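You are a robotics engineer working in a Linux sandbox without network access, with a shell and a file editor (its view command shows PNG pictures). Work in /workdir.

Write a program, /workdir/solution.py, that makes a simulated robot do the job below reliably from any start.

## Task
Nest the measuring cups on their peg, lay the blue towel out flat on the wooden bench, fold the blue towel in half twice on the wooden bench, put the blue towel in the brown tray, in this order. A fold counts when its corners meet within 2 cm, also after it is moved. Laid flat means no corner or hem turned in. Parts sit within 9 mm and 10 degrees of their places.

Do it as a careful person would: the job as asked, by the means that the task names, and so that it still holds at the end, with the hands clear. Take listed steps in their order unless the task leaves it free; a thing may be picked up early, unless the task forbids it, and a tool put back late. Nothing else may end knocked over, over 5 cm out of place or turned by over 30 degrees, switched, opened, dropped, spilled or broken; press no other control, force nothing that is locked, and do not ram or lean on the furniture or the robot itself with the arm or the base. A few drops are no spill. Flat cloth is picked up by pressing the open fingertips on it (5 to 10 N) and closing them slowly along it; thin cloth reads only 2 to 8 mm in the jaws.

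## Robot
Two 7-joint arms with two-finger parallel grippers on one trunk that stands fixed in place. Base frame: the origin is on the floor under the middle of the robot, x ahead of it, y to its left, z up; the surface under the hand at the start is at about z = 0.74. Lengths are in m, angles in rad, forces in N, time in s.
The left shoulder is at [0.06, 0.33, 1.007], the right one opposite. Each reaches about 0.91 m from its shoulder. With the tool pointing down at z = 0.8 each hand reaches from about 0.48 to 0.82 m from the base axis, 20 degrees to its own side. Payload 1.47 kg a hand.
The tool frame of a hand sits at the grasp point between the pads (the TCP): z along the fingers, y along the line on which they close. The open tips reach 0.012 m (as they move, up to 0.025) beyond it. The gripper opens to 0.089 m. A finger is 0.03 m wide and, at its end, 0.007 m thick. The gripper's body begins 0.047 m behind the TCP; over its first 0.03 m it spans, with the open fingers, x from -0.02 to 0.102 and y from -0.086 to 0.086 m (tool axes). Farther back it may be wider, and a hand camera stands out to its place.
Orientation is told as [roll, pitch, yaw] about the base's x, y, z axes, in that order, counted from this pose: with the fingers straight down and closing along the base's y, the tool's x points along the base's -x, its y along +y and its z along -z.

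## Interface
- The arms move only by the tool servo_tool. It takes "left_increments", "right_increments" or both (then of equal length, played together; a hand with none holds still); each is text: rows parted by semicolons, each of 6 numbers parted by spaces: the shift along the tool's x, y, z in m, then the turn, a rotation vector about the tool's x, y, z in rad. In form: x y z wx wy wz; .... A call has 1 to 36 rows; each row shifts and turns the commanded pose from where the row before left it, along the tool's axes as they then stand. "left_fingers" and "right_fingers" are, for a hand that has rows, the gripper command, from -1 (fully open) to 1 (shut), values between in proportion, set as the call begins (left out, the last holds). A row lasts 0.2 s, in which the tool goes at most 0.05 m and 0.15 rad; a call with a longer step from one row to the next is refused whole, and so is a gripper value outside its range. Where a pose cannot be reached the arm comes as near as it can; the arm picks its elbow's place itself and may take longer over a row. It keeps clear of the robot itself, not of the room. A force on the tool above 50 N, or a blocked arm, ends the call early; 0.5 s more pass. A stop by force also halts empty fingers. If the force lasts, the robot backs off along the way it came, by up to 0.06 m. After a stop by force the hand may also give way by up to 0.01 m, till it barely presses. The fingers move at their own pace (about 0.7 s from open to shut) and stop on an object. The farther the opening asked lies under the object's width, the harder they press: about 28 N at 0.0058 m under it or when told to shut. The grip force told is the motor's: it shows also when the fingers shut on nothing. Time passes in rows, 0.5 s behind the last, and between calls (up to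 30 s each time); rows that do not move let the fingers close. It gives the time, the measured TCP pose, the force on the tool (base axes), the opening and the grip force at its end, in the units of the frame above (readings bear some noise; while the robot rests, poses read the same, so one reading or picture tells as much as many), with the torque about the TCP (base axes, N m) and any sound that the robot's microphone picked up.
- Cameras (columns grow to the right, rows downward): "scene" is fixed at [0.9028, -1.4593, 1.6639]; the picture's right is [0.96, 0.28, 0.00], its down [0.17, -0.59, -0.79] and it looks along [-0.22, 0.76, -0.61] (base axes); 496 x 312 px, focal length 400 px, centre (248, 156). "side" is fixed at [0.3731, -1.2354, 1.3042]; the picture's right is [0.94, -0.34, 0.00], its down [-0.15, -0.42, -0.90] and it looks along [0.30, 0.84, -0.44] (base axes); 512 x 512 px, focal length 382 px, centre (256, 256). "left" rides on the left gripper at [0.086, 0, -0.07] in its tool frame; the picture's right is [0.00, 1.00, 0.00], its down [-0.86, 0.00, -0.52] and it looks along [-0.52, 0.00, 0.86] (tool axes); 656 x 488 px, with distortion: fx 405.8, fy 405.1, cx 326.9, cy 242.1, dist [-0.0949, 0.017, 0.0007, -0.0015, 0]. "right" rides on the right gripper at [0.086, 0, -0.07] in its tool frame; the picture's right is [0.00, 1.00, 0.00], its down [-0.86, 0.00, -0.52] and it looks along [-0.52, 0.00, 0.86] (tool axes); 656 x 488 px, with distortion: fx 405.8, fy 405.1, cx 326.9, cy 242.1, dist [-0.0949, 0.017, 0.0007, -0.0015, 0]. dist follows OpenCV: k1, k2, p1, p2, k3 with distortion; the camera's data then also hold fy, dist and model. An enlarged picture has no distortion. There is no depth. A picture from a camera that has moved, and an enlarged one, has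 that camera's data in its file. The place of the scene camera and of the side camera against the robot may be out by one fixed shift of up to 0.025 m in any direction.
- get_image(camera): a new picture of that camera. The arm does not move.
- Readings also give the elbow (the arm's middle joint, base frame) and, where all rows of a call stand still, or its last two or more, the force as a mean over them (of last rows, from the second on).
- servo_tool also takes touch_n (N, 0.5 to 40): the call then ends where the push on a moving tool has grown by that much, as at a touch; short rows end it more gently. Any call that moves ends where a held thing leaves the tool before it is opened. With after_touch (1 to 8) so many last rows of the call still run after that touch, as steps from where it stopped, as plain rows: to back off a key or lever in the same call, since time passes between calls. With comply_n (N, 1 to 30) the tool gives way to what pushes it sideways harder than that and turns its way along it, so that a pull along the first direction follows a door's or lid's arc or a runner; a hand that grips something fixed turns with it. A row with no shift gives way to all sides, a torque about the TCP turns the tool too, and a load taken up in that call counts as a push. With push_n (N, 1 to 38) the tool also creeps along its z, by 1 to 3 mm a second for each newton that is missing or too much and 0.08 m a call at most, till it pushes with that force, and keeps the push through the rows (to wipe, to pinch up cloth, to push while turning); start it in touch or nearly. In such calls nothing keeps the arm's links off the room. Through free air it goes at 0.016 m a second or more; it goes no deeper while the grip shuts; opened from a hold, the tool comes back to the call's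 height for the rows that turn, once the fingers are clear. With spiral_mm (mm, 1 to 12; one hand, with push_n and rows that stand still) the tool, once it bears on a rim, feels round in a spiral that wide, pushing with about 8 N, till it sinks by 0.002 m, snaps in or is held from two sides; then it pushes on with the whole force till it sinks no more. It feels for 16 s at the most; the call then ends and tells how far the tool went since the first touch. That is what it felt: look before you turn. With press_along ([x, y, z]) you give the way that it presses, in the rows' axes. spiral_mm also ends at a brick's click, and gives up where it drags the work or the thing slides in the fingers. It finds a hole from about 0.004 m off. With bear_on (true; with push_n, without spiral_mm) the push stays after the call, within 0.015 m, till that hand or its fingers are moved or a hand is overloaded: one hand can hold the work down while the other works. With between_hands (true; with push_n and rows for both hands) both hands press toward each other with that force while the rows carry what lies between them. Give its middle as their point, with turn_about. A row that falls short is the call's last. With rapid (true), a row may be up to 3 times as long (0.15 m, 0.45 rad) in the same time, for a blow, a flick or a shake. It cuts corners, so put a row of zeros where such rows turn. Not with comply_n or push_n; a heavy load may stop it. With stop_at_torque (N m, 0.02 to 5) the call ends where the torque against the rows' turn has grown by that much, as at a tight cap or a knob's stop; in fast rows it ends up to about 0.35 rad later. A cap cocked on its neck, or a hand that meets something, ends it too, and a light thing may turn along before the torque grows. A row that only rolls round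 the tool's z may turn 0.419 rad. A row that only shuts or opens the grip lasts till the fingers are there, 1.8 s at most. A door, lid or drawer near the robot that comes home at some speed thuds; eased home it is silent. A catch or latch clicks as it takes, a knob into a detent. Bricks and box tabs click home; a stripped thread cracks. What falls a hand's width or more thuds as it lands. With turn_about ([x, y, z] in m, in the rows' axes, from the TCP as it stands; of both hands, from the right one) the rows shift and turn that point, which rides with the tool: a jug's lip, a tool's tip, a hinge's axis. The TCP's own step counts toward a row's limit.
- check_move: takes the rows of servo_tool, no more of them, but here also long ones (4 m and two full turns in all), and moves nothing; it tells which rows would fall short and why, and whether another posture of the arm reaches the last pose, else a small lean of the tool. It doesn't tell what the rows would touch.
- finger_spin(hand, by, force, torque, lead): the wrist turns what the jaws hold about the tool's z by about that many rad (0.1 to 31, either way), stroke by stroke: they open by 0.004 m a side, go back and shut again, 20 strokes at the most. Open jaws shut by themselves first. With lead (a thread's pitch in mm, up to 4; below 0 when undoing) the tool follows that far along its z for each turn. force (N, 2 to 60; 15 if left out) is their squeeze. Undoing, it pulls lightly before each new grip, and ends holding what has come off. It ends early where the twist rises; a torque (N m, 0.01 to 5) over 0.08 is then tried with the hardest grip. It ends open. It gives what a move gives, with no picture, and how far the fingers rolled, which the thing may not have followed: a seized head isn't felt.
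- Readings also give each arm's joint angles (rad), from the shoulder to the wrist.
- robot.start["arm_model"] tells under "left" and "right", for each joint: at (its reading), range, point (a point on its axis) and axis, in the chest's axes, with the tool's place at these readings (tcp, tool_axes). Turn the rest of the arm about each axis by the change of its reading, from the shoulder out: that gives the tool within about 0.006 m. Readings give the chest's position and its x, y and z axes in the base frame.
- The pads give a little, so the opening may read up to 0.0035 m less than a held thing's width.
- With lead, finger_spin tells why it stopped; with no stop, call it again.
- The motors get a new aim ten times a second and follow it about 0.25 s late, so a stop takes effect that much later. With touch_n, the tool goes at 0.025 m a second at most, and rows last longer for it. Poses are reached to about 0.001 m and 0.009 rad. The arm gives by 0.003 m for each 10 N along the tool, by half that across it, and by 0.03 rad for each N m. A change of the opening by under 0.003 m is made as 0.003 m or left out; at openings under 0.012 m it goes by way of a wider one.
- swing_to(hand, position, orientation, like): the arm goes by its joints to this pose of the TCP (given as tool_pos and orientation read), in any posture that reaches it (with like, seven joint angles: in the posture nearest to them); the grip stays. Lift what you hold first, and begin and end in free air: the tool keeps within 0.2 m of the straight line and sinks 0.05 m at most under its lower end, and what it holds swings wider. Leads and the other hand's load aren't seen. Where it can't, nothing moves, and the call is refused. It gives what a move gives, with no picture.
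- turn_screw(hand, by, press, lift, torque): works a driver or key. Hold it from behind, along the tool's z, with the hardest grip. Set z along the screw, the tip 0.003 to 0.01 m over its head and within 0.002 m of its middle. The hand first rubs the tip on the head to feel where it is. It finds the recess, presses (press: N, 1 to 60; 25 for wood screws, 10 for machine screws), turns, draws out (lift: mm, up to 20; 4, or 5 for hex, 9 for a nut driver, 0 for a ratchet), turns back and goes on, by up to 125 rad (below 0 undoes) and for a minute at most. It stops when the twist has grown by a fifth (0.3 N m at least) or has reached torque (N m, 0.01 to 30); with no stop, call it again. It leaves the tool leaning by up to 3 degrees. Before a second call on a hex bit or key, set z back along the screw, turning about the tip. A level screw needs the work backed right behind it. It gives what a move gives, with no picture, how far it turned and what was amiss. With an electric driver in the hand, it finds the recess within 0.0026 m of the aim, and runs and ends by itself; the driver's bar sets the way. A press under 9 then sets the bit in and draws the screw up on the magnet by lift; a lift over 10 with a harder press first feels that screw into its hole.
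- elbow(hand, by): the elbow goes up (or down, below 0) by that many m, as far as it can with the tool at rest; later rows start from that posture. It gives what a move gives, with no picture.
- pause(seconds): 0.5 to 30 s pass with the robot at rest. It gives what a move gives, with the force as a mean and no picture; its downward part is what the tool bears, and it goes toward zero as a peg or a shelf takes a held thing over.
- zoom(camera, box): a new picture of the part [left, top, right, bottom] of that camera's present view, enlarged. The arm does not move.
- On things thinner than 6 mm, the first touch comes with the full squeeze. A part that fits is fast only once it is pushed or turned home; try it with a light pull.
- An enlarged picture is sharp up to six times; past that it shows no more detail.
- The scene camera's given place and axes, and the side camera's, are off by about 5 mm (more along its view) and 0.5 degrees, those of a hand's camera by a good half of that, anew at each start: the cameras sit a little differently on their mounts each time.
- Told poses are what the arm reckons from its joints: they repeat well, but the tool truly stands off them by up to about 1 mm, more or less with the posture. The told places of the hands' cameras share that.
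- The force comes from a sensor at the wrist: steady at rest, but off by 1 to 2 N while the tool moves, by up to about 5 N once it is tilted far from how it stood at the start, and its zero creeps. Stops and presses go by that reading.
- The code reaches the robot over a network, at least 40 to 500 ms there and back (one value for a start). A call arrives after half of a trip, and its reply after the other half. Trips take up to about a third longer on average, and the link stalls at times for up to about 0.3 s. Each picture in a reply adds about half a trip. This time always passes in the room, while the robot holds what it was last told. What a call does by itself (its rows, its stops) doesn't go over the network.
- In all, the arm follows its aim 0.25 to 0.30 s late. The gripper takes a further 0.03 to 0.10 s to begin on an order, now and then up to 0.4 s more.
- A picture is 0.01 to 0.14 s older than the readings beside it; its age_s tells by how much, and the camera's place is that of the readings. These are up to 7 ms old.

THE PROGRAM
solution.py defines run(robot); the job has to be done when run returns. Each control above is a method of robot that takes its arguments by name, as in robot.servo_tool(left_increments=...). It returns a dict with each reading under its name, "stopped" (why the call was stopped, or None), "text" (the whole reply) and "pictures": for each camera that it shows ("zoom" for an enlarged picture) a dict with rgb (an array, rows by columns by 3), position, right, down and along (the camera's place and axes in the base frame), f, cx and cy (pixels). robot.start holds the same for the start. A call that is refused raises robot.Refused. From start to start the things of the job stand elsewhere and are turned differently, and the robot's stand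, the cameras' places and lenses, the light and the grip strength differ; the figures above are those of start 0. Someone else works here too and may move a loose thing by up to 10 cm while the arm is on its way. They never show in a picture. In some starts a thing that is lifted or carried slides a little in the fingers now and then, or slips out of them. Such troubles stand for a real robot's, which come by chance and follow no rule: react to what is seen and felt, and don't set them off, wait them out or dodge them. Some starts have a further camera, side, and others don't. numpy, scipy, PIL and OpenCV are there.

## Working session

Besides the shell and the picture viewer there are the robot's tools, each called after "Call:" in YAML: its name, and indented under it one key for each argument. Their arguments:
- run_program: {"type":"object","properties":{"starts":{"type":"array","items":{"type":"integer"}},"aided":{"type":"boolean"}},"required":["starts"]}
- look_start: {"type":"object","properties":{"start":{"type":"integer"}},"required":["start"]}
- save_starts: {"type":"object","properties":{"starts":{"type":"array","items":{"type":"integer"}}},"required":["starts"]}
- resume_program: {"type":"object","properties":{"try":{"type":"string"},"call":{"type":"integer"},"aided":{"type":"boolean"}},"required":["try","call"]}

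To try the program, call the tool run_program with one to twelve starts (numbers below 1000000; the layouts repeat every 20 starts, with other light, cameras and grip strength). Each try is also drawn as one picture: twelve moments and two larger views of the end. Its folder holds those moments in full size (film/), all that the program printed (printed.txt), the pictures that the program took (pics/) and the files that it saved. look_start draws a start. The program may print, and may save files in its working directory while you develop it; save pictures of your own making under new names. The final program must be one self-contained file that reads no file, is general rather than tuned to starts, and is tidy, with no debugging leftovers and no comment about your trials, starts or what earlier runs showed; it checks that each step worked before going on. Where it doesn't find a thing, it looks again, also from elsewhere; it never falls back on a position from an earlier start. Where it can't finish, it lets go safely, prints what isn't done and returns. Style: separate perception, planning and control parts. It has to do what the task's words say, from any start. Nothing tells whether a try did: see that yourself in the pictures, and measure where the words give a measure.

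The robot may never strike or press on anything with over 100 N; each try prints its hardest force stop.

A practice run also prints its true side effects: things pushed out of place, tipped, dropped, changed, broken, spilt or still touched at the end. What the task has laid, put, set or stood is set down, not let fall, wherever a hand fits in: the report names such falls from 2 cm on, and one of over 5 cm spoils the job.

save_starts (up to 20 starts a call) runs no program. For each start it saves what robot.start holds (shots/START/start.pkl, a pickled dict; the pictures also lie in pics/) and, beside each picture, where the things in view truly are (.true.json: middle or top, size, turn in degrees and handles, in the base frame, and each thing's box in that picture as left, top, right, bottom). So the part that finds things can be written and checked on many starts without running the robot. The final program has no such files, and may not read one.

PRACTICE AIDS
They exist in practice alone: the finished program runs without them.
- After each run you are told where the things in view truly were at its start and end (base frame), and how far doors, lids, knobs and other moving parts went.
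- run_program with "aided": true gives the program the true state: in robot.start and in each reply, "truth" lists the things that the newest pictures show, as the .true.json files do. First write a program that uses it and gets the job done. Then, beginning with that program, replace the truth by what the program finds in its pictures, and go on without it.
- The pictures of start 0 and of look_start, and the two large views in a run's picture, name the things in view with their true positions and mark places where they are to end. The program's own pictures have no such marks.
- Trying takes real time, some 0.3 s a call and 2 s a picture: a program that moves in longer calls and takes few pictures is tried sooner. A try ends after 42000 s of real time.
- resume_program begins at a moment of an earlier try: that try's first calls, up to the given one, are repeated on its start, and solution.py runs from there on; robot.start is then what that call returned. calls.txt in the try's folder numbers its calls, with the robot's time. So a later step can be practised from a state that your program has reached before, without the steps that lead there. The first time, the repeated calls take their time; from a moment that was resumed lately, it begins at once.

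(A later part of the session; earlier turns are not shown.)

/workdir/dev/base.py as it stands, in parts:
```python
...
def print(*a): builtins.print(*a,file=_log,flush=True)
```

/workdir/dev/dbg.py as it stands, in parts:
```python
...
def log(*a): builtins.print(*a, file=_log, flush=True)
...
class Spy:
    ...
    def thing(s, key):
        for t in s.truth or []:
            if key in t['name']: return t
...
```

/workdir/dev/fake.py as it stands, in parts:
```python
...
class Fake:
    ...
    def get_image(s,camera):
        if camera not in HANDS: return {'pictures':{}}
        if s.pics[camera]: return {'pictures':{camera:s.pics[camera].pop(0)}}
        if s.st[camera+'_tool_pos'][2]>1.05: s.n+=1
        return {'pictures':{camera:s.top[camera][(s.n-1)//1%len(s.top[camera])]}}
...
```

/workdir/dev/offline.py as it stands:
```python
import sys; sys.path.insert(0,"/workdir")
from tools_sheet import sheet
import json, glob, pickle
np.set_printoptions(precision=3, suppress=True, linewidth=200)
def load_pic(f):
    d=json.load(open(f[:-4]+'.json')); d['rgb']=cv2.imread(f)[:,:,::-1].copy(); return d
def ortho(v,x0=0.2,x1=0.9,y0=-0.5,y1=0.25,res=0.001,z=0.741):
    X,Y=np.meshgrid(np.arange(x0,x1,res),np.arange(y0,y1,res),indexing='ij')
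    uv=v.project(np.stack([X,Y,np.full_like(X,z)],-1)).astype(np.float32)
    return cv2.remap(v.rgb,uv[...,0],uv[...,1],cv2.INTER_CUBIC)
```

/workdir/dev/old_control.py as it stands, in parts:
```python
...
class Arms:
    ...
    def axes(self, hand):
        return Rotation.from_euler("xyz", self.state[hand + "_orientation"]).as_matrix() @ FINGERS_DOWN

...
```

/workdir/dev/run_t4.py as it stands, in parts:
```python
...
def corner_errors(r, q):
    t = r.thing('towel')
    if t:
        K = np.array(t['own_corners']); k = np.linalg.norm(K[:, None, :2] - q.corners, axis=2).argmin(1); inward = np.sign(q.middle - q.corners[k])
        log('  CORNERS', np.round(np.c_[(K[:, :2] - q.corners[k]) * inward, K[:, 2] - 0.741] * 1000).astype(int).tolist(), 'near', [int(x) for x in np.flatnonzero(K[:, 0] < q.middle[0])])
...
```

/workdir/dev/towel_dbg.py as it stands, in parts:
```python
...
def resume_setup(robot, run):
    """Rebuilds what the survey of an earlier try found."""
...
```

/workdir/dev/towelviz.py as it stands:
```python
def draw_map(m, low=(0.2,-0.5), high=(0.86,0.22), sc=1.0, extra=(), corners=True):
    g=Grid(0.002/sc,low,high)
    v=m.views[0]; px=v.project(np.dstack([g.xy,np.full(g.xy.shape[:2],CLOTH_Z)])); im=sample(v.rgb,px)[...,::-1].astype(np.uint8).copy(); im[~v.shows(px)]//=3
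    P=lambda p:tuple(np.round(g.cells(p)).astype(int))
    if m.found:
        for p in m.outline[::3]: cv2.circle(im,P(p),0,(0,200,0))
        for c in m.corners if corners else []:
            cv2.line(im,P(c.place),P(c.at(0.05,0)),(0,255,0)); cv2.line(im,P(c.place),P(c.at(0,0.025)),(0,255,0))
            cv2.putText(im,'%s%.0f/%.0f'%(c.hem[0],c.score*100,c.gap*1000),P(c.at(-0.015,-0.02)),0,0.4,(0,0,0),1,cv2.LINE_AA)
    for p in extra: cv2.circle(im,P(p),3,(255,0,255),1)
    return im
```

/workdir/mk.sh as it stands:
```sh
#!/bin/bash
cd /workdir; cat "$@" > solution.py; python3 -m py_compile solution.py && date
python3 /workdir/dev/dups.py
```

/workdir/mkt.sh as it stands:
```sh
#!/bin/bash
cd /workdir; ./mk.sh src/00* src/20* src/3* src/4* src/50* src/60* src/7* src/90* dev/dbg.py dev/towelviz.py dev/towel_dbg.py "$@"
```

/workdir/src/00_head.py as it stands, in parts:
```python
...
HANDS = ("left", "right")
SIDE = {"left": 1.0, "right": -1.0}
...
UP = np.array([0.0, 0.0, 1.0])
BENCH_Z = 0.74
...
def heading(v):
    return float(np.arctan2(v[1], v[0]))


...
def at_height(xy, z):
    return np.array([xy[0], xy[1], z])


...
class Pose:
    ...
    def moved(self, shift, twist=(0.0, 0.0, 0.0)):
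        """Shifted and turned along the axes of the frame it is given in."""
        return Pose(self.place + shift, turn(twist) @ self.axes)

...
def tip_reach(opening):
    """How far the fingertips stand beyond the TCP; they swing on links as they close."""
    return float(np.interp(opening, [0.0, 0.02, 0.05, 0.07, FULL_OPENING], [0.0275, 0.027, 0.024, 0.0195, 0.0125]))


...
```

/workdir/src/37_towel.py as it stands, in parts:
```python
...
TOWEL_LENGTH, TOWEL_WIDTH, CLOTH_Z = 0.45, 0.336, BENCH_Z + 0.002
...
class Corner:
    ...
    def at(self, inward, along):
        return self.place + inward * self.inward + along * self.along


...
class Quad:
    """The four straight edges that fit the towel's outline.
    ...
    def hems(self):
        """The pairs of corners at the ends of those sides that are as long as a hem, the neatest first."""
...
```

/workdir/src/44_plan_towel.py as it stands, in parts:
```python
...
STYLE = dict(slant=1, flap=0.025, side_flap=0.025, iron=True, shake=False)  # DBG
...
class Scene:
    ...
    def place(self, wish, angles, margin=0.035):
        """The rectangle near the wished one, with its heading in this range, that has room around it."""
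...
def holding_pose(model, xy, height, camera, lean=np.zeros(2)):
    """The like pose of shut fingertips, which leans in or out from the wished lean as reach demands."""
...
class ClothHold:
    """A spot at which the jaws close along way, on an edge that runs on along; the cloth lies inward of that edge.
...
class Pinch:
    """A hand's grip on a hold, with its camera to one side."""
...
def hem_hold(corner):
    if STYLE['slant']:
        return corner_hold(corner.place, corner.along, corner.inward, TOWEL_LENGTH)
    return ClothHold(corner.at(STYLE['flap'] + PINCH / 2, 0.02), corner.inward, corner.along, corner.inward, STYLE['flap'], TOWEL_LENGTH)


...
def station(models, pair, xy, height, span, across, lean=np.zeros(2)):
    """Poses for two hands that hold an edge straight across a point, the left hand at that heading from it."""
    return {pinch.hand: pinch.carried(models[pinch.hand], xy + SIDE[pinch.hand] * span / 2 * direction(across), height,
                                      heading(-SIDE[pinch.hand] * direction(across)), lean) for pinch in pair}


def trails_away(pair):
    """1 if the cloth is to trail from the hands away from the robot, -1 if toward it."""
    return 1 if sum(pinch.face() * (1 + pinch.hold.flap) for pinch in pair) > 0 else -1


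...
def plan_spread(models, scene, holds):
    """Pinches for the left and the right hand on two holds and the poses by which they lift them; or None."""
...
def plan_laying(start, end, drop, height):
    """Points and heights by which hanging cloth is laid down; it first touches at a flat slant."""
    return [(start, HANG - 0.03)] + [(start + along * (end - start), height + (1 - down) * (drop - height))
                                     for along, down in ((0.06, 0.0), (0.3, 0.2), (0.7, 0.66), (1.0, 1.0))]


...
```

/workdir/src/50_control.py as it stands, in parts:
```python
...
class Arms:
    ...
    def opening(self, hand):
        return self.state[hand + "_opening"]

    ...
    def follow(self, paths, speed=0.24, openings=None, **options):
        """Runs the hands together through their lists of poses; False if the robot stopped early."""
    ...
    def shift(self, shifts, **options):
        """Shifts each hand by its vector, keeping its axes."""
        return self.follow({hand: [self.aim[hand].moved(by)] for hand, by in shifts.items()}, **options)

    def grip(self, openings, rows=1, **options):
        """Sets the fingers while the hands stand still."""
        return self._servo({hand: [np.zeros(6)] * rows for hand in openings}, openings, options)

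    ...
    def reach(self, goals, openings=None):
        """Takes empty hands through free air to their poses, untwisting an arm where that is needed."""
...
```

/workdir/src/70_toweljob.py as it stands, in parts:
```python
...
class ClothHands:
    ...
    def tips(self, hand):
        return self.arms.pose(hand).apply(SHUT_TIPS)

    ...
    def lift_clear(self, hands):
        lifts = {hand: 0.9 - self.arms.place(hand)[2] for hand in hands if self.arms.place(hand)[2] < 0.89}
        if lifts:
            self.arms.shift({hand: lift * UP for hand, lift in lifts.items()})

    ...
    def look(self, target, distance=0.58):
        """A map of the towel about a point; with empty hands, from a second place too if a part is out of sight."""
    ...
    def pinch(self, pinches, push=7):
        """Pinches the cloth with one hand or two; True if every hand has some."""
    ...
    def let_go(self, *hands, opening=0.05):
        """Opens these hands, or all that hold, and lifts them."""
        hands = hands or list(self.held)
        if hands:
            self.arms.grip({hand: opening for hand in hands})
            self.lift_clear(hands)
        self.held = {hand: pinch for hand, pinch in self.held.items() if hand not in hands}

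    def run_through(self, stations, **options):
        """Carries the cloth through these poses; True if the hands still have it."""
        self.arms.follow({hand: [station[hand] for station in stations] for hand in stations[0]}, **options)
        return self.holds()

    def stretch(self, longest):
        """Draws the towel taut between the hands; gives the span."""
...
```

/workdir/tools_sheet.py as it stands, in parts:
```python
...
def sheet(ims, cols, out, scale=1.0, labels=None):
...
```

View /workdir/tmp/a.png

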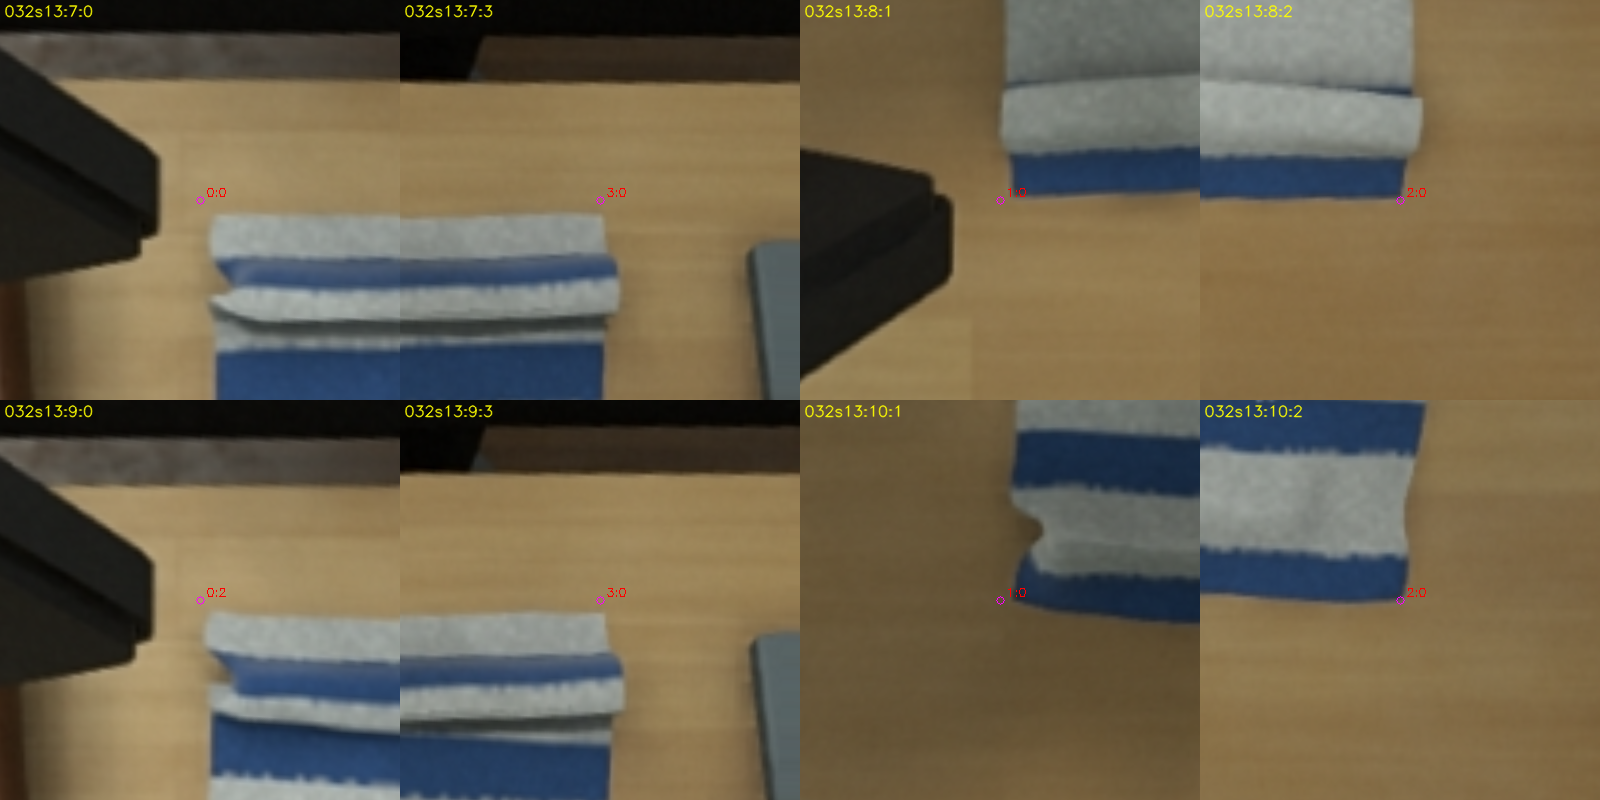

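```bash
cd /workdir && awk '/^#[0-9]+ t=/{split($1,a,"#"); n=a[2]; if (n<=210) {sub("w=","",$3); s+=$3}} END{print s}' runs/032_start13/log.txt; sed -n 205,214p runs/032_start13/calls.txt | cut -c1-150; cat tools_sheet.py; cat dev/fake.py | head -60; ls runs/032_start13/pics | head -12
```

```text
1159
205 404.1 s servo_tool
206 404.9 s servo_tool
207 408.8 s servo_tool
208 410.7 s servo_tool
209 410.8 s get_image
210 414.4 s servo_tool
211 414.5 s get_image
212 420.3 s servo_tool
213 422.5 s servo_tool
214 423.3 s servo_tool
import sys, cv2, numpy as np
def sheet(ims, cols, out, scale=1.0, labels=None):
    ims=[cv2.resize(i,None,fx=scale,fy=scale,interpolation=cv2.INTER_AREA if scale<1 else cv2.INTER_CUBIC) for i in ims]
    h=max(i.shape[0] for i in ims); w=max(i.shape[1] for i in ims)
    rows=(len(ims)+cols-1)//cols
    S=np.zeros((rows*h,cols*w,3),np.uint8)
    for k,i in enumerate(ims):
        r,c=divmod(k,cols); S[r*h:r*h+i.shape[0],c*w:c*w+i.shape[1]]=i
        if labels: cv2.putText(S,str(labels[k]),(c*w+4,r*h+16),cv2.FONT_HERSHEY_SIMPLEX,0.5,(0,255,255),1,cv2.LINE_AA)
    cv2.imwrite(out,S)
"""A kinematic stand-in for the robot, to catch plain coding errors before a try."""
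import pickle, sys, os
os.makedirs('/workdir/tmp/fake_start1', exist_ok=True); os.chdir('/workdir/tmp/fake_start1'); open('log.txt','w').close()
exec(open('/workdir/solution.py').read()); exec(open('/workdir/dev/offline.py').read())
class Fake:
    class Refused(Exception): pass
    def __init__(s, run):
        s.start = pickle.load(open('/workdir/shots/1/start.pkl','rb')); s.st = dict(s.start); s.st.pop('pictures')
        s.M = {h: Kinematics(s.start, h) for h in HANDS}
        s.pics = {h: [load_pic(f) for f in sorted(glob.glob(f'/workdir/runs/{run}/pics/*_{h}.png'))][1:5] for h in HANDS}
        s.top = {h: [load_pic('/workdir/runs/'+f) for f in sys.argv[2:]] for h in HANDS}; s.n = 0
    def pose(s,h): return Pose(s.st[h+'_tool_pos'], Rotation.from_euler('xyz', s.st[h+'_orientation']).as_matrix() @ FINGERS_DOWN)
    def put(s,h,p):
        s.st[h+'_tool_pos']=list(p.place); s.st[h+'_orientation']=list(Rotation.from_matrix(p.axes@FINGERS_DOWN).as_euler('xyz'))
        j=s.M[h].posture(p)
        if j is None: print('OUT OF REACH',h,p.place,p.axes[:,2])
        else: s.st[h+'_joint angles']=list(j)
    def servo_tool(s, **kw):
        for h in HANDS:
            if h+'_increments' in kw:
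                p=s.pose(h); rows=[np.array(r.split(),float) for r in kw[h+'_increments'].split(';')]
                for r in rows:
                    assert np.linalg.norm(r[:3])<=0.05*(3 if kw.get('rapid') else 1) and np.linalg.norm(r[3:])<=0.15*(3 if kw.get('rapid') else 1); p=p*Pose(r[:3],turn(r[3:]))
                s.put(h,p)
                if h+'_fingers' in kw: s.st[h+'_opening']=max(0.0035,(1-kw[h+'_fingers'])/2*FULL_OPENING)
        s.st['time']+=0.5+0.2*len(rows); return dict(s.st,stopped=None,text='')
    def pause(s,seconds): return dict(s.st,stopped=None,text='')
    def swing_to(s,hand,position,orientation,like): s.put(hand,Pose(position,Rotation.from_euler('xyz',orientation).as_matrix()@FINGERS_DOWN)); return s.pause(0)
    def get_image(s,camera):
        if camera not in HANDS: return {'pictures':{}}
        if s.pics[camera]: return {'pictures':{camera:s.pics[camera].pop(0)}}
        if s.st[camera+'_tool_pos'][2]>1.05: s.n+=1
        return {'pictures':{camera:s.top[camera][(s.n-1)//1%len(s.top[camera])]}}
if sys.argv[1]!="x": run(Fake(sys.argv[1]))
000_left.json
000_left.png
000_right.json
000_right.png
000_scene.json
000_scene.png
000_side.json
000_side.png
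001_left.json
001_left.png
002_right.json
002_right.png
```

```bash
cd /workdir && cat > dev/run_e6.py <<'EOF'
STYLE.update(slant=0, flap=0.022, side_flap=0.02)
SHOTS = []
def shot(hands, tag, which=HANDS):
    for h in which:
        p = hands.arms.robot.get_image(camera=h)['pictures'][h]
        im = p['rgb'][200:440, 167:487, ::-1].copy(); cv2.putText(im, h[0] + ' ' + tag, (3, 14), 0, 0.45, (0, 255, 255), 1)
        SHOTS.append(im); cv2.imwrite('shot_%02d.png' % len(SHOTS), im)
    t = hands.arms.robot.thing('towel'); log('  SHOT', len(SHOTS), tag, t and t['own_corners'], t and t['top_z'])
def resume_holding(robot, run):
    r, arms, eyes, hands = resume_setup(robot, run)
    for h in HANDS:
        along = np.array([0.0, -SIDE[h]])
        hands.held[h] = Pinch(h, ClothHold(hands.tips(h)[:2], np.array([-1.0, 0]), along, np.array([-1.0, 0]), 0.022, TOWEL_LENGTH), along)
    return r, arms, eyes, hands
def lay_down(hands, pair, span, height=0.03):
    bed = hands.scene.bed; body, depth, inset = trails_away(pair) * bed.axes[0], TOWEL_LENGTH, 0.045
    way = plan_laying(bed.middle + (depth / 2 + 0.03) * body, bed.middle - (depth / 2 - inset - 0.03) * body, depth - inset, height)
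    hands.run_through([station(hands.models, pair, *point, span, heading(bed.axes[1])) for point in way], speed=0.2)
    return body
def both(v, z=0.0): return {h: at_height(v, z) for h in HANDS}
def down_to(hands, v, height, **kw):
    hands.arms.shift({h: at_height(v, BENCH_Z + height - hands.tips(h)[2]) for h in HANDS}, **kw)
def land0(hands, body):
    arms = hands.arms; shot(hands, 'laid')
    down_to(hands, 0.028 * body, 0.004, speed=0.06); shot(hands, 'swept')
    arms.grip({h: 0.0 for h in HANDS}, rows=2, push_n=6)
    arms.shift(both(-0.034 * body), speed=0.06, push_n=6); shot(hands, 'dragged')
    for o in (0.02, 0.037, 0.051):
        arms.shift({h: at_height(-body * (o - arms.opening(h)) / 2, tip_reach(o) - tip_reach(arms.opening(h))) for h in HANDS}, speed=0.04, openings={h: o for h in HANDS}, push_n=6); shot(hands, 'open %.3f' % o)
    arms.shift(both([0, 0], 0.03), speed=0.1); shot(hands, 'up')
def land1(hands, body):
    arms = hands.arms
    down_to(hands, 0.02 * body, 0.004, speed=0.06); shot(hands, '1 swept', ['right'])
    arms.grip({h: 0.0 for h in HANDS}, rows=2, push_n=8)
    for o in (0.025, 0.06):
        arms.grip({h: o for h in HANDS}, rows=3, push_n=8); shot(hands, '1 open %.3f' % o)
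    arms.shift(both(-0.03 * body), speed=0.06, push_n=8); shot(hands, '1 dragged', ['right'])
    arms.shift(both([0, 0], 0.03), speed=0.1); shot(hands, '1 up')
def iron(hands, body):
    arms = hands.arms; q = Quad(hands.look(hands.scene.bed.middle))
    pair = max(q.hems(), key=lambda p: p[0].inward @ body)
    pair = sorted(pair, key=lambda c: -c.place[1])
    poses = {h: holding_pose(hands.models[h], c.at(0.009, 0.05), 0.0, c.along) for h, c in zip(HANDS, pair)}
    arms.reach({h: p.moved(0.09 * UP) for h, p in poses.items()}, {h: 0.0 for h in HANDS})
    arms.follow({h: [p.moved(0.008 * UP)] for h, p in poses.items()}, speed=0.12)
    arms.grip({h: 0.0 for h in HANDS}, rows=3, push_n=5); shot(hands, 'iron on')
    arms.shift(both(-0.025 * body), speed=0.05, push_n=5); shot(hands, 'iron 25')
    arms.shift(both(-0.025 * body), speed=0.05, push_n=5); shot(hands, 'iron 50')
    hands.lift_clear(HANDS)
def take_hem(hands, towel, body):
    """Pinches the hem that lies this way from the other and hoists it."""
    pair = min(Quad(towel).hems(), key=lambda p: p[0].inward @ body)
    plan = plan_spread(hands.models, hands.scene, [hem_hold(c) for c in pair])
    if not (plan and hands.pinch(plan[0], 8)): return None
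    shot(hands, 'pinched', ['right']); hands.run_through(plan[1])
    return plan[0], hands.stretch(TOWEL_WIDTH - 0.03) - 0.002
def run(robot):
    r, arms, eyes, hands = resume_holding(robot, '032')
    pair, span = list(hands.held.values()), hands.span() - 0.002
    body = lay_down(hands, pair, span); land0(hands, body); hands.let_go()
    iron(hands, body); towel = hands.look(hands.scene.bed.middle)
    got = take_hem(hands, towel, body)
    if got:
        body = lay_down(hands, *got); land1(hands, body); hands.let_go(opening=0.06); hands.look(hands.scene.bed.middle)
EOF
./mkt.sh dev/run_e6.py; cat > shots.py <<'EOF'
import sys,glob,cv2
from tools_sheet import sheet
d=sys.argv[1]; cols=int(sys.argv[2]); sc=float(sys.argv[3]); fs=sorted(glob.glob(f'runs/{d}*/shot_*.png'))
if len(sys.argv)>4: fs=[fs[int(k)-1] for a in sys.argv[4:] for k in (range(int(a.split('-')[0]),int(a.split('-')[-1])+1)) if int(k)<=len(fs)]
sheet([cv2.imread(f) for f in fs],cols,'tmp/a.png',sc)
EOF
python3 - <<'EOF'
import cv2,glob
from tools_sheet import sheet
fs=sorted(glob.glob('/workdir/runs/030_start1/pics/*right.png'))
print(len(fs))
import json
import numpy as np
d=json.load(open(fs[1][:-4]+'.json')); print({k:d[k] for k in d if k!='rgb'})
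# pixel of fingertips
c=np.array([0.0863,0,-0.0704]); tip=np.array([0,0,0.0275])-c
print(242+405*(tip@[-0.86,0,-0.52])/(tip@[-0.52,0,0.86]))
EOF
```

```text
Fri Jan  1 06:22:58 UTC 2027
36
{'position': [0.295, -0.0875, 1.1613], 'right': [-0.0014, 1.0, -0.0024], 'down': [0.8554, 0.0024, 0.5181], 'along': [0.5181, -0.0013, -0.8554], 'f': 405.8, 'cx': 326.9, 'cy': 242.1, 'fy': 405.1, 'dist': [-0.0949, 0.017, 0.0007, -0.0015, 0], 'model': 'radial', 'age_s': 0.05}
315.14286821104827
```

```bash
cd /workdir && sed -i 's/\[200:440, 167:487, ::-1\]/[190:420, 97:557, ::-1]/' dev/run_e6.py && ./mkt.sh dev/run_e6.py
```

```text
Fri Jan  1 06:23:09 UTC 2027
```

Call:
resume_program:
  try: "032_start13"
  call: 210
  aided: true

```text
start 13: the program ran to its end; ended at 495 s after 69 calls; force stops 1, the hardest at 68 N; side effects: none; picture: runs/033_start13/film.png
truly, at the start (base frame, m): teal measuring cup middle [0.373, 0.189, 0.784], turned -83.0 degrees; yellow measuring cup middle [0.336, 0.376, 0.772], turned -141.0 degrees; pink measuring cup middle [0.505, 0.226, 0.772], turned -173.0 degrees; orange measuring cup middle [0.685, 0.183, 0.76], turned 51.0 degrees; white measuring cup middle [0.617, 0.324, 0.772], turned 81.0 degrees; blue towel middle [0.371, -0.082, 0.761], its own corners [[0.462, -0.164, 0.741], [0.386, -0.009, 0.741], [0.412, -0.04, 0.768], [0.274, -0.188, 0.741]], 25% lying open; wooden bench top [0.615, -0.11, 0.74], turned -90.0 degrees; linen tray top [0.397, -0.45, 0.746], turned -85.0 degrees; cup board middle [0.451, 0.258, 0.746], turned -83.0 degrees; brown tray middle [0.397, -0.45, 0.757], turned -85.0 degrees
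truly, at the end (base frame, m): teal measuring cup middle [0.373, 0.189, 0.784], turned -83.0 degrees; yellow measuring cup middle [0.368, 0.19, 0.777], turned -83.0 degrees; pink measuring cup middle [0.365, 0.189, 0.782], turned -83.0 degrees; orange measuring cup middle [0.362, 0.188, 0.787], turned -84.0 degrees; white measuring cup middle [0.359, 0.188, 0.792], turned -83.0 degrees; blue towel middle [0.504, -0.091, 0.743], its own corners [[0.368, -0.255, 0.741], [0.715, -0.235, 0.754], [0.708, 0.09, 0.741], [0.318, 0.061, 0.741]], 85% lying open; wooden bench top [0.615, -0.11, 0.74], turned -90.0 degrees; linen tray top [0.397, -0.45, 0.746], turned -85.0 degrees; cup board middle [0.451, 0.258, 0.746], turned -83.0 degrees
```

```bash
cd /workdir; grep -v "get_image" runs/033_start13/log.txt | sed -E 's/ q\[[^]]*\]//g' | cut -c1-240 | head -80; python3 shots.py 033 4 0.85 1-20
```

```text
#1 t=423.1 w=28 servo[21]  l [0.675 0.065 0.797] [0.   0.   1.57] F[-0.1 -0.4  0.1] op0.0027/8 | r [ 0.675 -0.268  0.797] [-0.    0.   -1.57] F[0.2 0.6 0.5] op0.0015/29  
  SHOT 2 laid [[0.45, -0.262, 0.744], [0.618, -0.237, 0.741], [0.595, 0.076, 0.741], [0.437, 0.07, 0.741]] 0.788
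#4 t=425.5 w=11 servo[4]  l [0.647 0.066 0.772] [0.   0.   1.57] F[ 0.  -1.1  0.8] op0.0027/8 | r [ 0.647 -0.267  0.772] [ 0.    0.   -1.57] F[0.6 0.9 0.2] op0.0015/28  
  SHOT 4 swept [[0.45, -0.262, 0.744], [0.617, -0.238, 0.741], [0.591, 0.072, 0.742], [0.437, 0.07, 0.741]] 0.776
#7 t=426.7 w=5 servo[2] push_n=6 left_fin=1.0 right_fi=1.0 l [0.648 0.065 0.771] [-0.    0.01  1.58] F[-0.8 -0.8  4.4] op0.0027/7 | r [ 0.647 -0.267  0.768] [ 0.    0.   -1.57] F[-0.3  0.4  2.9] op0.0015/28  
#8 t=427.9 w=5 servo[3] push_n=6 l [0.681 0.065 0.77 ] [0.   0.01 1.58] F[-1.6 -0.3  5.8] op0.0027/8 | r [ 0.681 -0.267  0.768] [ 0.    0.01 -1.57] F[-1.3  0.5  4.7] op0.0015/28  
  SHOT 6 dragged [[0.45, -0.262, 0.744], [0.644, -0.239, 0.741], [0.622, 0.071, 0.741], [0.437, 0.07, 0.741]] 0.77
#11 t=429.1 w=4 servo[2] push_n=6 left_fin=0.55 right_fi=0.55 l [0.69  0.065 0.769] [0.   0.   1.57] F[-1.2 -0.4  4.3] op0.0201/1 | r [ 0.691 -0.267  0.768] [-0.    0.   -1.57] F[-1.4  0.3  5.9] op0.0201/0  
  SHOT 8 open 0.020 [[0.45, -0.262, 0.744], [0.644, -0.239, 0.741], [0.625, 0.073, 0.741], [0.437, 0.07, 0.741]] 0.768
#14 t=430.4 w=4 servo[2] push_n=6 left_fin=0.17 right_fi=0.17 l [0.699 0.065 0.768] [0.   0.   1.57] F[-1.7  0.2  6.4] op0.0376/2 | r [ 0.699 -0.267  0.767] [ 0.    0.   -1.57] F[-1.3  0.4  7.4] op0.0376/2  
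  SHOT 10 open 0.037 [[0.45, -0.262, 0.744], [0.644, -0.239, 0.741], [0.625, 0.073, 0.741], [0.437, 0.07, 0.741]] 0.768
#17 t=431.9 w=4 servo[1] push_n=6 left_fin=-0.15 right_fi=-0.15 l [0.705 0.066 0.766] [0.   0.01 1.57] F[-1.5 -0.2  5.7] op0.0512/2 | r [ 0.705 -0.267  0.766] [-0.    0.   -1.57] F[-0.9  0.5  5.2] op0.0520/1  
  SHOT 12 open 0.051 [[0.45, -0.262, 0.744], [0.643, -0.239, 0.741], [0.625, 0.073, 0.741], [0.437, 0.07, 0.741]] 0.768
#20 t=433.1 w=3 servo[2]  l [0.705 0.066 0.792] [0.   0.   1.57] F[0.  0.  0.1] op0.0503/0 | r [ 0.704 -0.268  0.792] [ 0.    0.   -1.57] F[ 0.5 -0.2  0.3] op0.0517/0  
  SHOT 14 up [[0.45, -0.262, 0.744], [0.643, -0.239, 0.741], [0.625, 0.073, 0.741], [0.437, 0.07, 0.741]] 0.776
#23 t=434.1 w=1 servo[1] left_fin=-0.13 right_fi=-0.13 l [0.705 0.066 0.792] [0.   0.   1.57] F[0. 0. 0.] op0.0503/0 | r [ 0.705 -0.268  0.792] [ 0.    0.   -1.57] F[0.3 0.1 0.3] op0.0517/0  
#24 t=436.1 w=1 servo[3]  l [0.704 0.065 0.898] [0.   0.   1.57] F[-0.1  0.1  0.1] op0.0503/0 | r [ 0.704 -0.267  0.898] [-0.    0.   -1.57] F[ 0.4 -0.1  0.1] op0.0517/0  
#25 t=440.0 w=2 servo[12] right_fi=-1.0 left_fin=-1.0 l [0.361 0.4   1.081] [-0.    0.    3.14] F[0. 0. 0.] op0.0884/0 | r [ 0.528 -0.152  1.224] [ 0.    0.37 -1.58] F[0.5 0.2 0.1] op0.0887/0  
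LOOK 1 call 26 t=440 held [] area 0.618 open 0.6 [('1.00', 'white gap5 true#3 err [-3.  3.] z0.741'), ('0.88', 'blue gap10 true#1 err [ 75. -24.] z0.741'), ('0.89', 'white gap13 true#0 err [-15.  -0.] z0.744')] [[0.45, -0.262, 0.744], [0.64
#27 t=444.5 w=4 servo[12] left_fin=1.0 right_fi=1.0 l [0.695 0.025 0.86 ] [ 0.   -0.    1.65] F[ 0.2  0.2 -0.2] op0.0000/21 | r [ 0.713 -0.215  0.859] [ 0.    0.   -1.49] F[0.3 0.  0.4] op0.0000/22  
#28 t=446.7 w=5 servo[4]  l [0.693 0.023 0.775] [ 0.   -0.    1.65] F[-0.1  0.3  1. ] op0.0000/21 | r [ 0.712 -0.216  0.775] [-0.   0.  -1.5] F[0.6 0.  0.3] op0.0000/22  
#29 t=447.9 w=4 servo[3] push_n=5 left_fin=1.0 right_fi=1.0 l [0.694 0.023 0.77 ] [ 0.   -0.    1.65] F[0.  0.  0.5] op0.0000/21 | r [ 0.712 -0.216  0.769] [-0.    0.   -1.49] F[ 0.4 -0.1  0.6] op0.0000/22  
  SHOT 16 iron on [[0.45, -0.262, 0.744], [0.643, -0.239, 0.741], [0.631, 0.076, 0.741], [0.437, 0.07, 0.741]] 0.769
#32 t=449.3 w=4 servo[3] push_n=5 l [0.718 0.023 0.767] [-0.    0.    1.65] F[-0.9 -0.3  4.3] op0.0000/21 | r [ 0.739 -0.216  0.766] [ 0.   0.  -1.5] F[-1.1  0.3  5.4] op0.0000/22  
  SHOT 18 iron 25 [[0.45, -0.262, 0.744], [0.658, -0.239, 0.741], [0.649, 0.078, 0.741], [0.437, 0.07, 0.741]] 0.766
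#35 t=450.3 w=3 servo[3] push_n=5 l [0.718 0.023 0.767] [-0.    0.    1.65] F[-0.5 -0.2  4.7] op0.0000/22 | r [ 0.746 -0.216  0.766] [ 0.   0.  -1.5] F[-1.5  0.7  6. ] op0.0000/22  
  SHOT 20 iron 50 [[0.45, -0.262, 0.744], [0.665, -0.239, 0.741], [0.649, 0.078, 0.741], [0.437, 0.07, 0.741]] 0.766
#38 t=452.4 w=4 servo[3]  l [0.717 0.024 0.807] [-0.    0.    1.64] F[-0.2  0.1  0.1] op0.0000/20 | r [ 0.746 -0.216  0.851] [-0.   0.  -1.5] F[0.3 0.1 0.2] op0.0000/22  
#39 t=453.4 w=1 servo[2]  l [0.716 0.025 0.843] [-0.01  0.01  1.64] F[0.  0.2 0.9] op0.0000/21 | r [ 0.746 -0.216  0.876] [ 0.  -0.  -1.5] F[0.6 0.1 0.3] op0.0000/22  
#40 t=457.5 w=3 servo[12] right_fi=-1.0 left_fin=-1.0 l [0.36  0.398 1.08 ] [-0.    0.    3.14] F[-0.1  0.   0.1] op0.0887/0 | r [ 0.526 -0.152  1.222] [-0.    0.37 -1.57] F[0.5 0.  0.1] op0.0887/0  
LOOK 2 call 41 t=458 held [] area 0.666 open 0.65 [('1.00', 'white gap5 true#3 err [-3.  3.] z0.741'), ('0.94', 'blue gap4 true#1 err [ 78. -20.] z0.741'), ('0.87', 'white gap14 true#0 err [-16.  -1.] z0.744')] [[0.45, -0.262, 0.744], [0.66
#42 t=461.9 w=3 servo[12] right_fi=-0.04 left_fin=-0.04 l [0.477 0.052 0.875] [0.   0.   1.58] F[-0.1 -0.1  0.1] op0.0461/0 | r [ 0.478 -0.246  0.875] [ 0.    0.   -1.57] F[0.4 0.2 0.3] op0.0464/0  
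#43 t=464.3 w=3 servo[5]  l [0.478 0.051 0.771] [0.   0.   1.58] F[-0.1  0.1  0. ] op0.0461/0 | r [ 0.478 -0.246  0.772] [ 0.    0.   -1.57] F[0.2 0.1 0.3] op0.0464/0  
#44 t=466.3 w=7 servo[4] push_n=8 left_fin=-0.04 right_fi=-0.04 l [0.479 0.051 0.765] [0.   0.   1.58] F[-1.5  1.9  8.9] op0.0467/2 | r [ 0.48  -0.245  0.765] [ 0.    0.   -1.57] F[-1.1  0.1  9.8] op0.0467/1  
#45 t=469.1 w=14 servo[4] push_n=8 left_fin=1.0 right_fi=1.0 l [0.479 0.049 0.767] [-0.    0.    1.58] F[-0.7 -0.7  7.7] op0.0032/28 | r [ 0.48  -0.245  0.767] [ 0.01  0.   -1.57] F[2.1 0.1 6.5] op0.0020/28  
#46 t=470.0 w=5 servo[1]  l [0.478 0.051 0.773] [ 0.   -0.    1.58] F[ 0.  -0.9  0.1] op0.0027/28 | r [ 0.478 -0.246  0.775] [-0.   -0.   -1.57] F[0.2 0.9 0.4] op0.0020/28  
  PINCH {'left': 0.0027, 'right': 0.002}
  SHOT 21 pinched [[0.445, -0.255, 0.748], [0.658, -0.24, 0.741], [0.647, 0.078, 0.741], [0.46, 0.07, 0.741]] 0.773
#48 t=473.4 w=14 servo[13]  l [0.542 0.034 1.286] [-0.3   0.18  1.56] F[-0.2  0.2  0. ] op0.0027/28 | r [ 0.545 -0.23   1.285] [ 0.14  0.03 -1.57] F[0.1 0.4 0.3] op0.0020/28  
#49 t=475.6 w=8 servo[5] touch_n=3 l [0.541 0.056 1.287] [-0.3   0.18  1.56] F[ 0.  -2.2 -0.1] op0.0027/28 | r [ 0.546 -0.253  1.286] [ 0.14  0.03 -1.57] F[0.2 2.5 0. ] op0.0020/28 stopped in row 5 (left hand): the force on the tool changed
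  SPAN 0.302 of 0.306 [ 0.  -2.2 -0.1] [0.2 2.5 0. ]
   TOWEL open 0.08 top 1.278 [[0.527, -0.252, 1.226], [0.571, -0.265, 0.891], [0.533, 0.053, 0.866], [0.545, 0.065, 1.24]] {}
#51 t=481.2 w=25 servo[23]  l [0.375 0.051 0.797] [-0.   -0.    1.58] F[-0.1 -1.1  0. ] op0.0027/28 | r [ 0.377 -0.251  0.795] [ 0.    0.   -1.57] F[0.1 1.1 0.2] op0.0020/28  
#52 t=482.4 w=6 servo[3]  l [0.396 0.051 0.772] [-0.   -0.    1.59] F[-0.2 -1.5  0.7] op0.0027/28 | r [ 0.397 -0.251  0.772] [ 0.    0.   -1.57] F[-0.4  1.7  0.9] op0.0020/28  
  SHOT 22 1 swept [[0.384, -0.252, 0.741], [0.713, -0.268, 0.754], [0.752, 0.054, 0.741], [0.376, 0.067, 0.742]] 0.767
#54 t=483.6 w=5 servo[2] push_n=8 left_fin=1.0 right_fi=1.0 l [0.396 0.05  0.77 ] [-0.    0.    1.58] F[-1.   0.1  6.4] op0.0027/28 | r [ 0.397 -0.251  0.77 ] [ 0.    0.01 -1.57] F[-0.8  0.9  5.7] op0.0020/28  
#55 t=485.2 w=7 servo[3] push_n=8 left_fin=0.44 right_fi=0.44 l [0.397 0.05  0.768] [-0.    0.    1.59] F[-0.7  1.   7.6] op0.0252/1 | r [ 0.398 -0.252  0.767] [-0.    0.   -1.57] F[-0.8  0.2  7.6] op0.0252/1  
  SHOT 24 1 open 0.025 [[0.378, -0.253, 0.74], [0.714, -0.267, 0.754], [0.75, 0.056, 0.741], [0.367, 0.066, 0.742]] 0.77
#58 t=487.1 w=6 servo[3] push_n=8 left_fin=-0.35 right_fi=-0.35 l [0.396 0.051 0.763] [0.   0.   1.58] F[-1.3  1.5  7.3] op0.0609/2 | r [ 0.399 -0.251  0.762] [ 0.01  0.   -1.57] F[ 0.6 -0.2  5.4] op0.0609/1  
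  SHOT 26 1 open 0.060 [[0.387, -0.258, 0.741], [0.717, -0.258, 0.754], [0.739, 0.066, 0.741], [0.351, 0.065, 0.741]] 0.772
#61 t=488.5 w=5 servo[3] push_n=8 l [0.368 0.05  0.763] [-0.01  0.    1.58] F[ 1.9 -0.1  6.6] op0.0612/2 | r [ 0.371 -0.251  0.763] [ 0.02  0.   -1.57] F[ 2.  -0.3  7.4] op0.0609/2  
  SHOT 27 1 dragged [[0.372, -0.253, 0.741], [0.716, -0.237, 0.754], [0.71, 0.089, 0.741], [0.328, 0.064, 0.741]] 0.768
#63 t=489.6 w=3 servo[2]  l [0.365 0.051 0.789] [0.   0.   1.58] F[-0.3  0.   0.1] op0.0600/0 | r [ 0.367 -0.251  0.788] [ 0.    0.   -1.57] F[-0.3  0.1  0.2] op0.0600/0  
  SHOT 29 1 up [[0.368, -0.255, 0.741], [0.715, -0.235, 0.754], [0.708, 0.09, 0.741], [0.318, 0.061, 0.741]] 0.767
#66 t=490.6 w=1 servo[1] left_fin=-0.35 right_fi=-0.35 l [0.366 0.051 0.789] [0.   0.   1.58] F[-0.2  0.1  0.1] op0.0600/0 | r [ 0.367 -0.251  0.788] [ 0.   -0.   -1.57] F[0.  0.  0.1] op0.0600/0  
#67 t=491.9 w=1 servo[3]  l [0.365 0.051 0.9  ] [-0.    0.    1.58] F[ 0.  -0.1 -0.2] op0.0600/0 | r [ 0.367 -0.251  0.899] [ 0.   -0.   -1.57] F[ 0.4  0.  -0.1] op0.0600/0  
#68 t=494.9 w=2 servo[12] right_fi=-1.0 left_fin=-1.0 l [0.361 0.401 1.081] [ 0.   -0.   -3.14] F[-0.1 -0.1  0. ] op0.0887/0 | r [ 0.526 -0.153  1.223] [ 0.    0.37 -1.57] F[ 0.5  0.2 -0.3] op0.0887/0  
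LOOK 3 call 69 t=495 held [] area 0.867 open 0.85 [('0.98', 'blue gap2 true#2 err [0. 1.] z0.741'), ('0.98', 'blue gap10 true#1 err [  9. -14.] z0.754')] [[0.368, -0.255, 0.741], [0.715, -0.235, 0.754], [0.708, 0.09, 0.741], [0.318, 0.061, 
  QUAD sides [0.4   0.335 0.383 0.339] gaps [ 4.  8. 12. 12.] len [399 395 395 395 393 395 393 389 385 381] wid [338 335 335 339 338 337 337 337 323 336]
```

View /workdir/tmp/a.png

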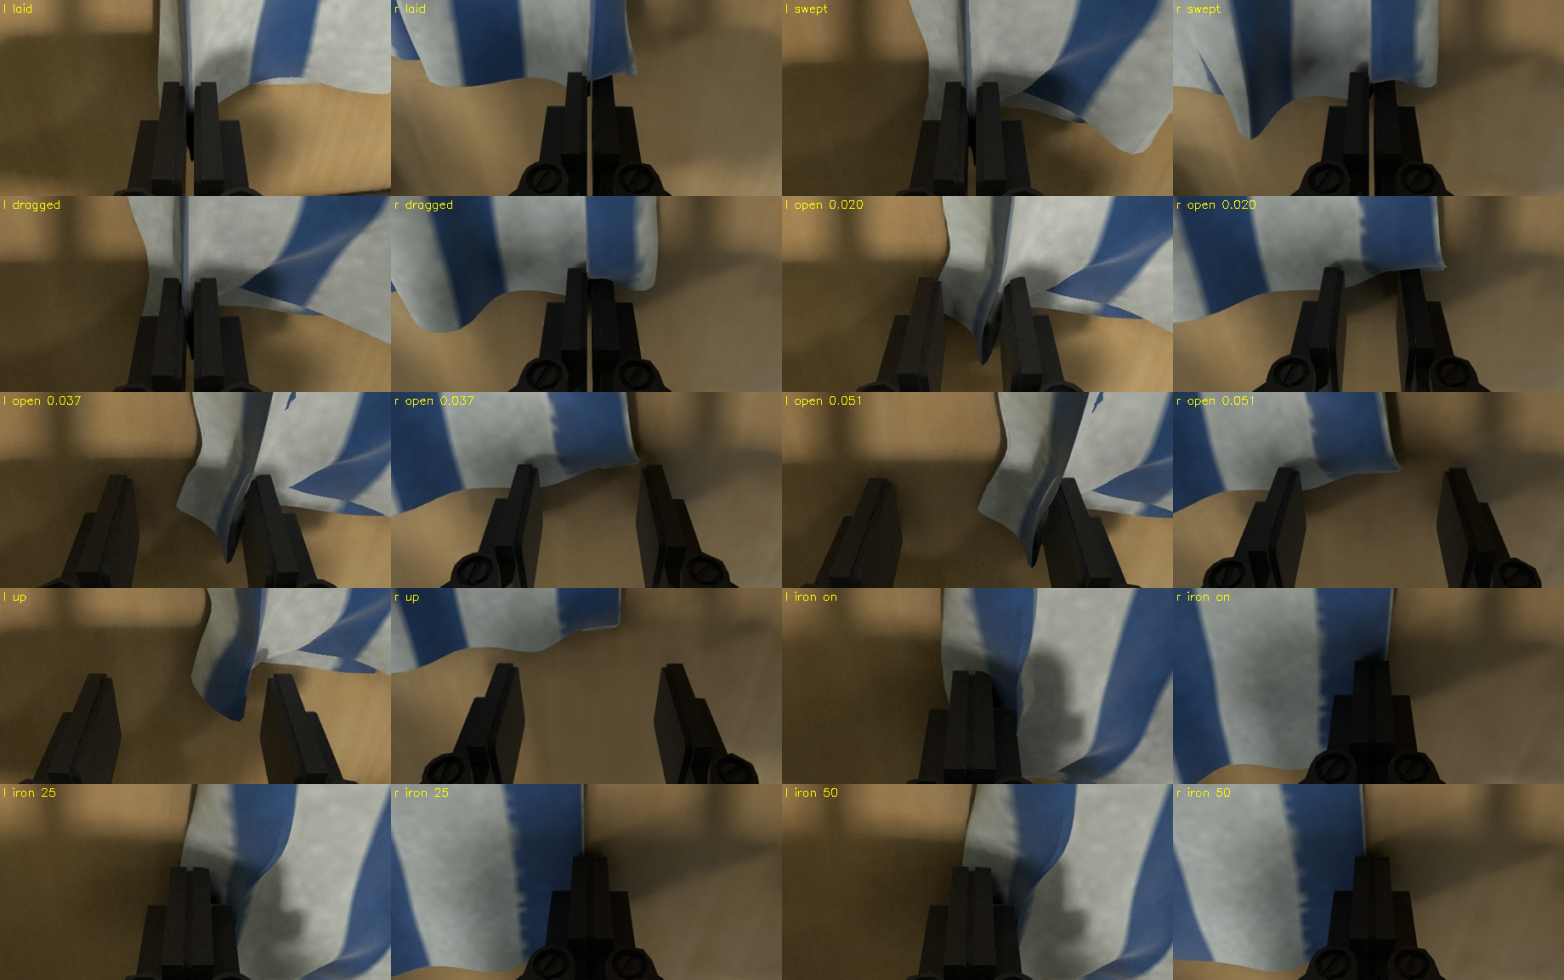

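```bash
cd /workdir && python3 shots.py 033 3 1.0 21-29
```

```text
(no output)
```

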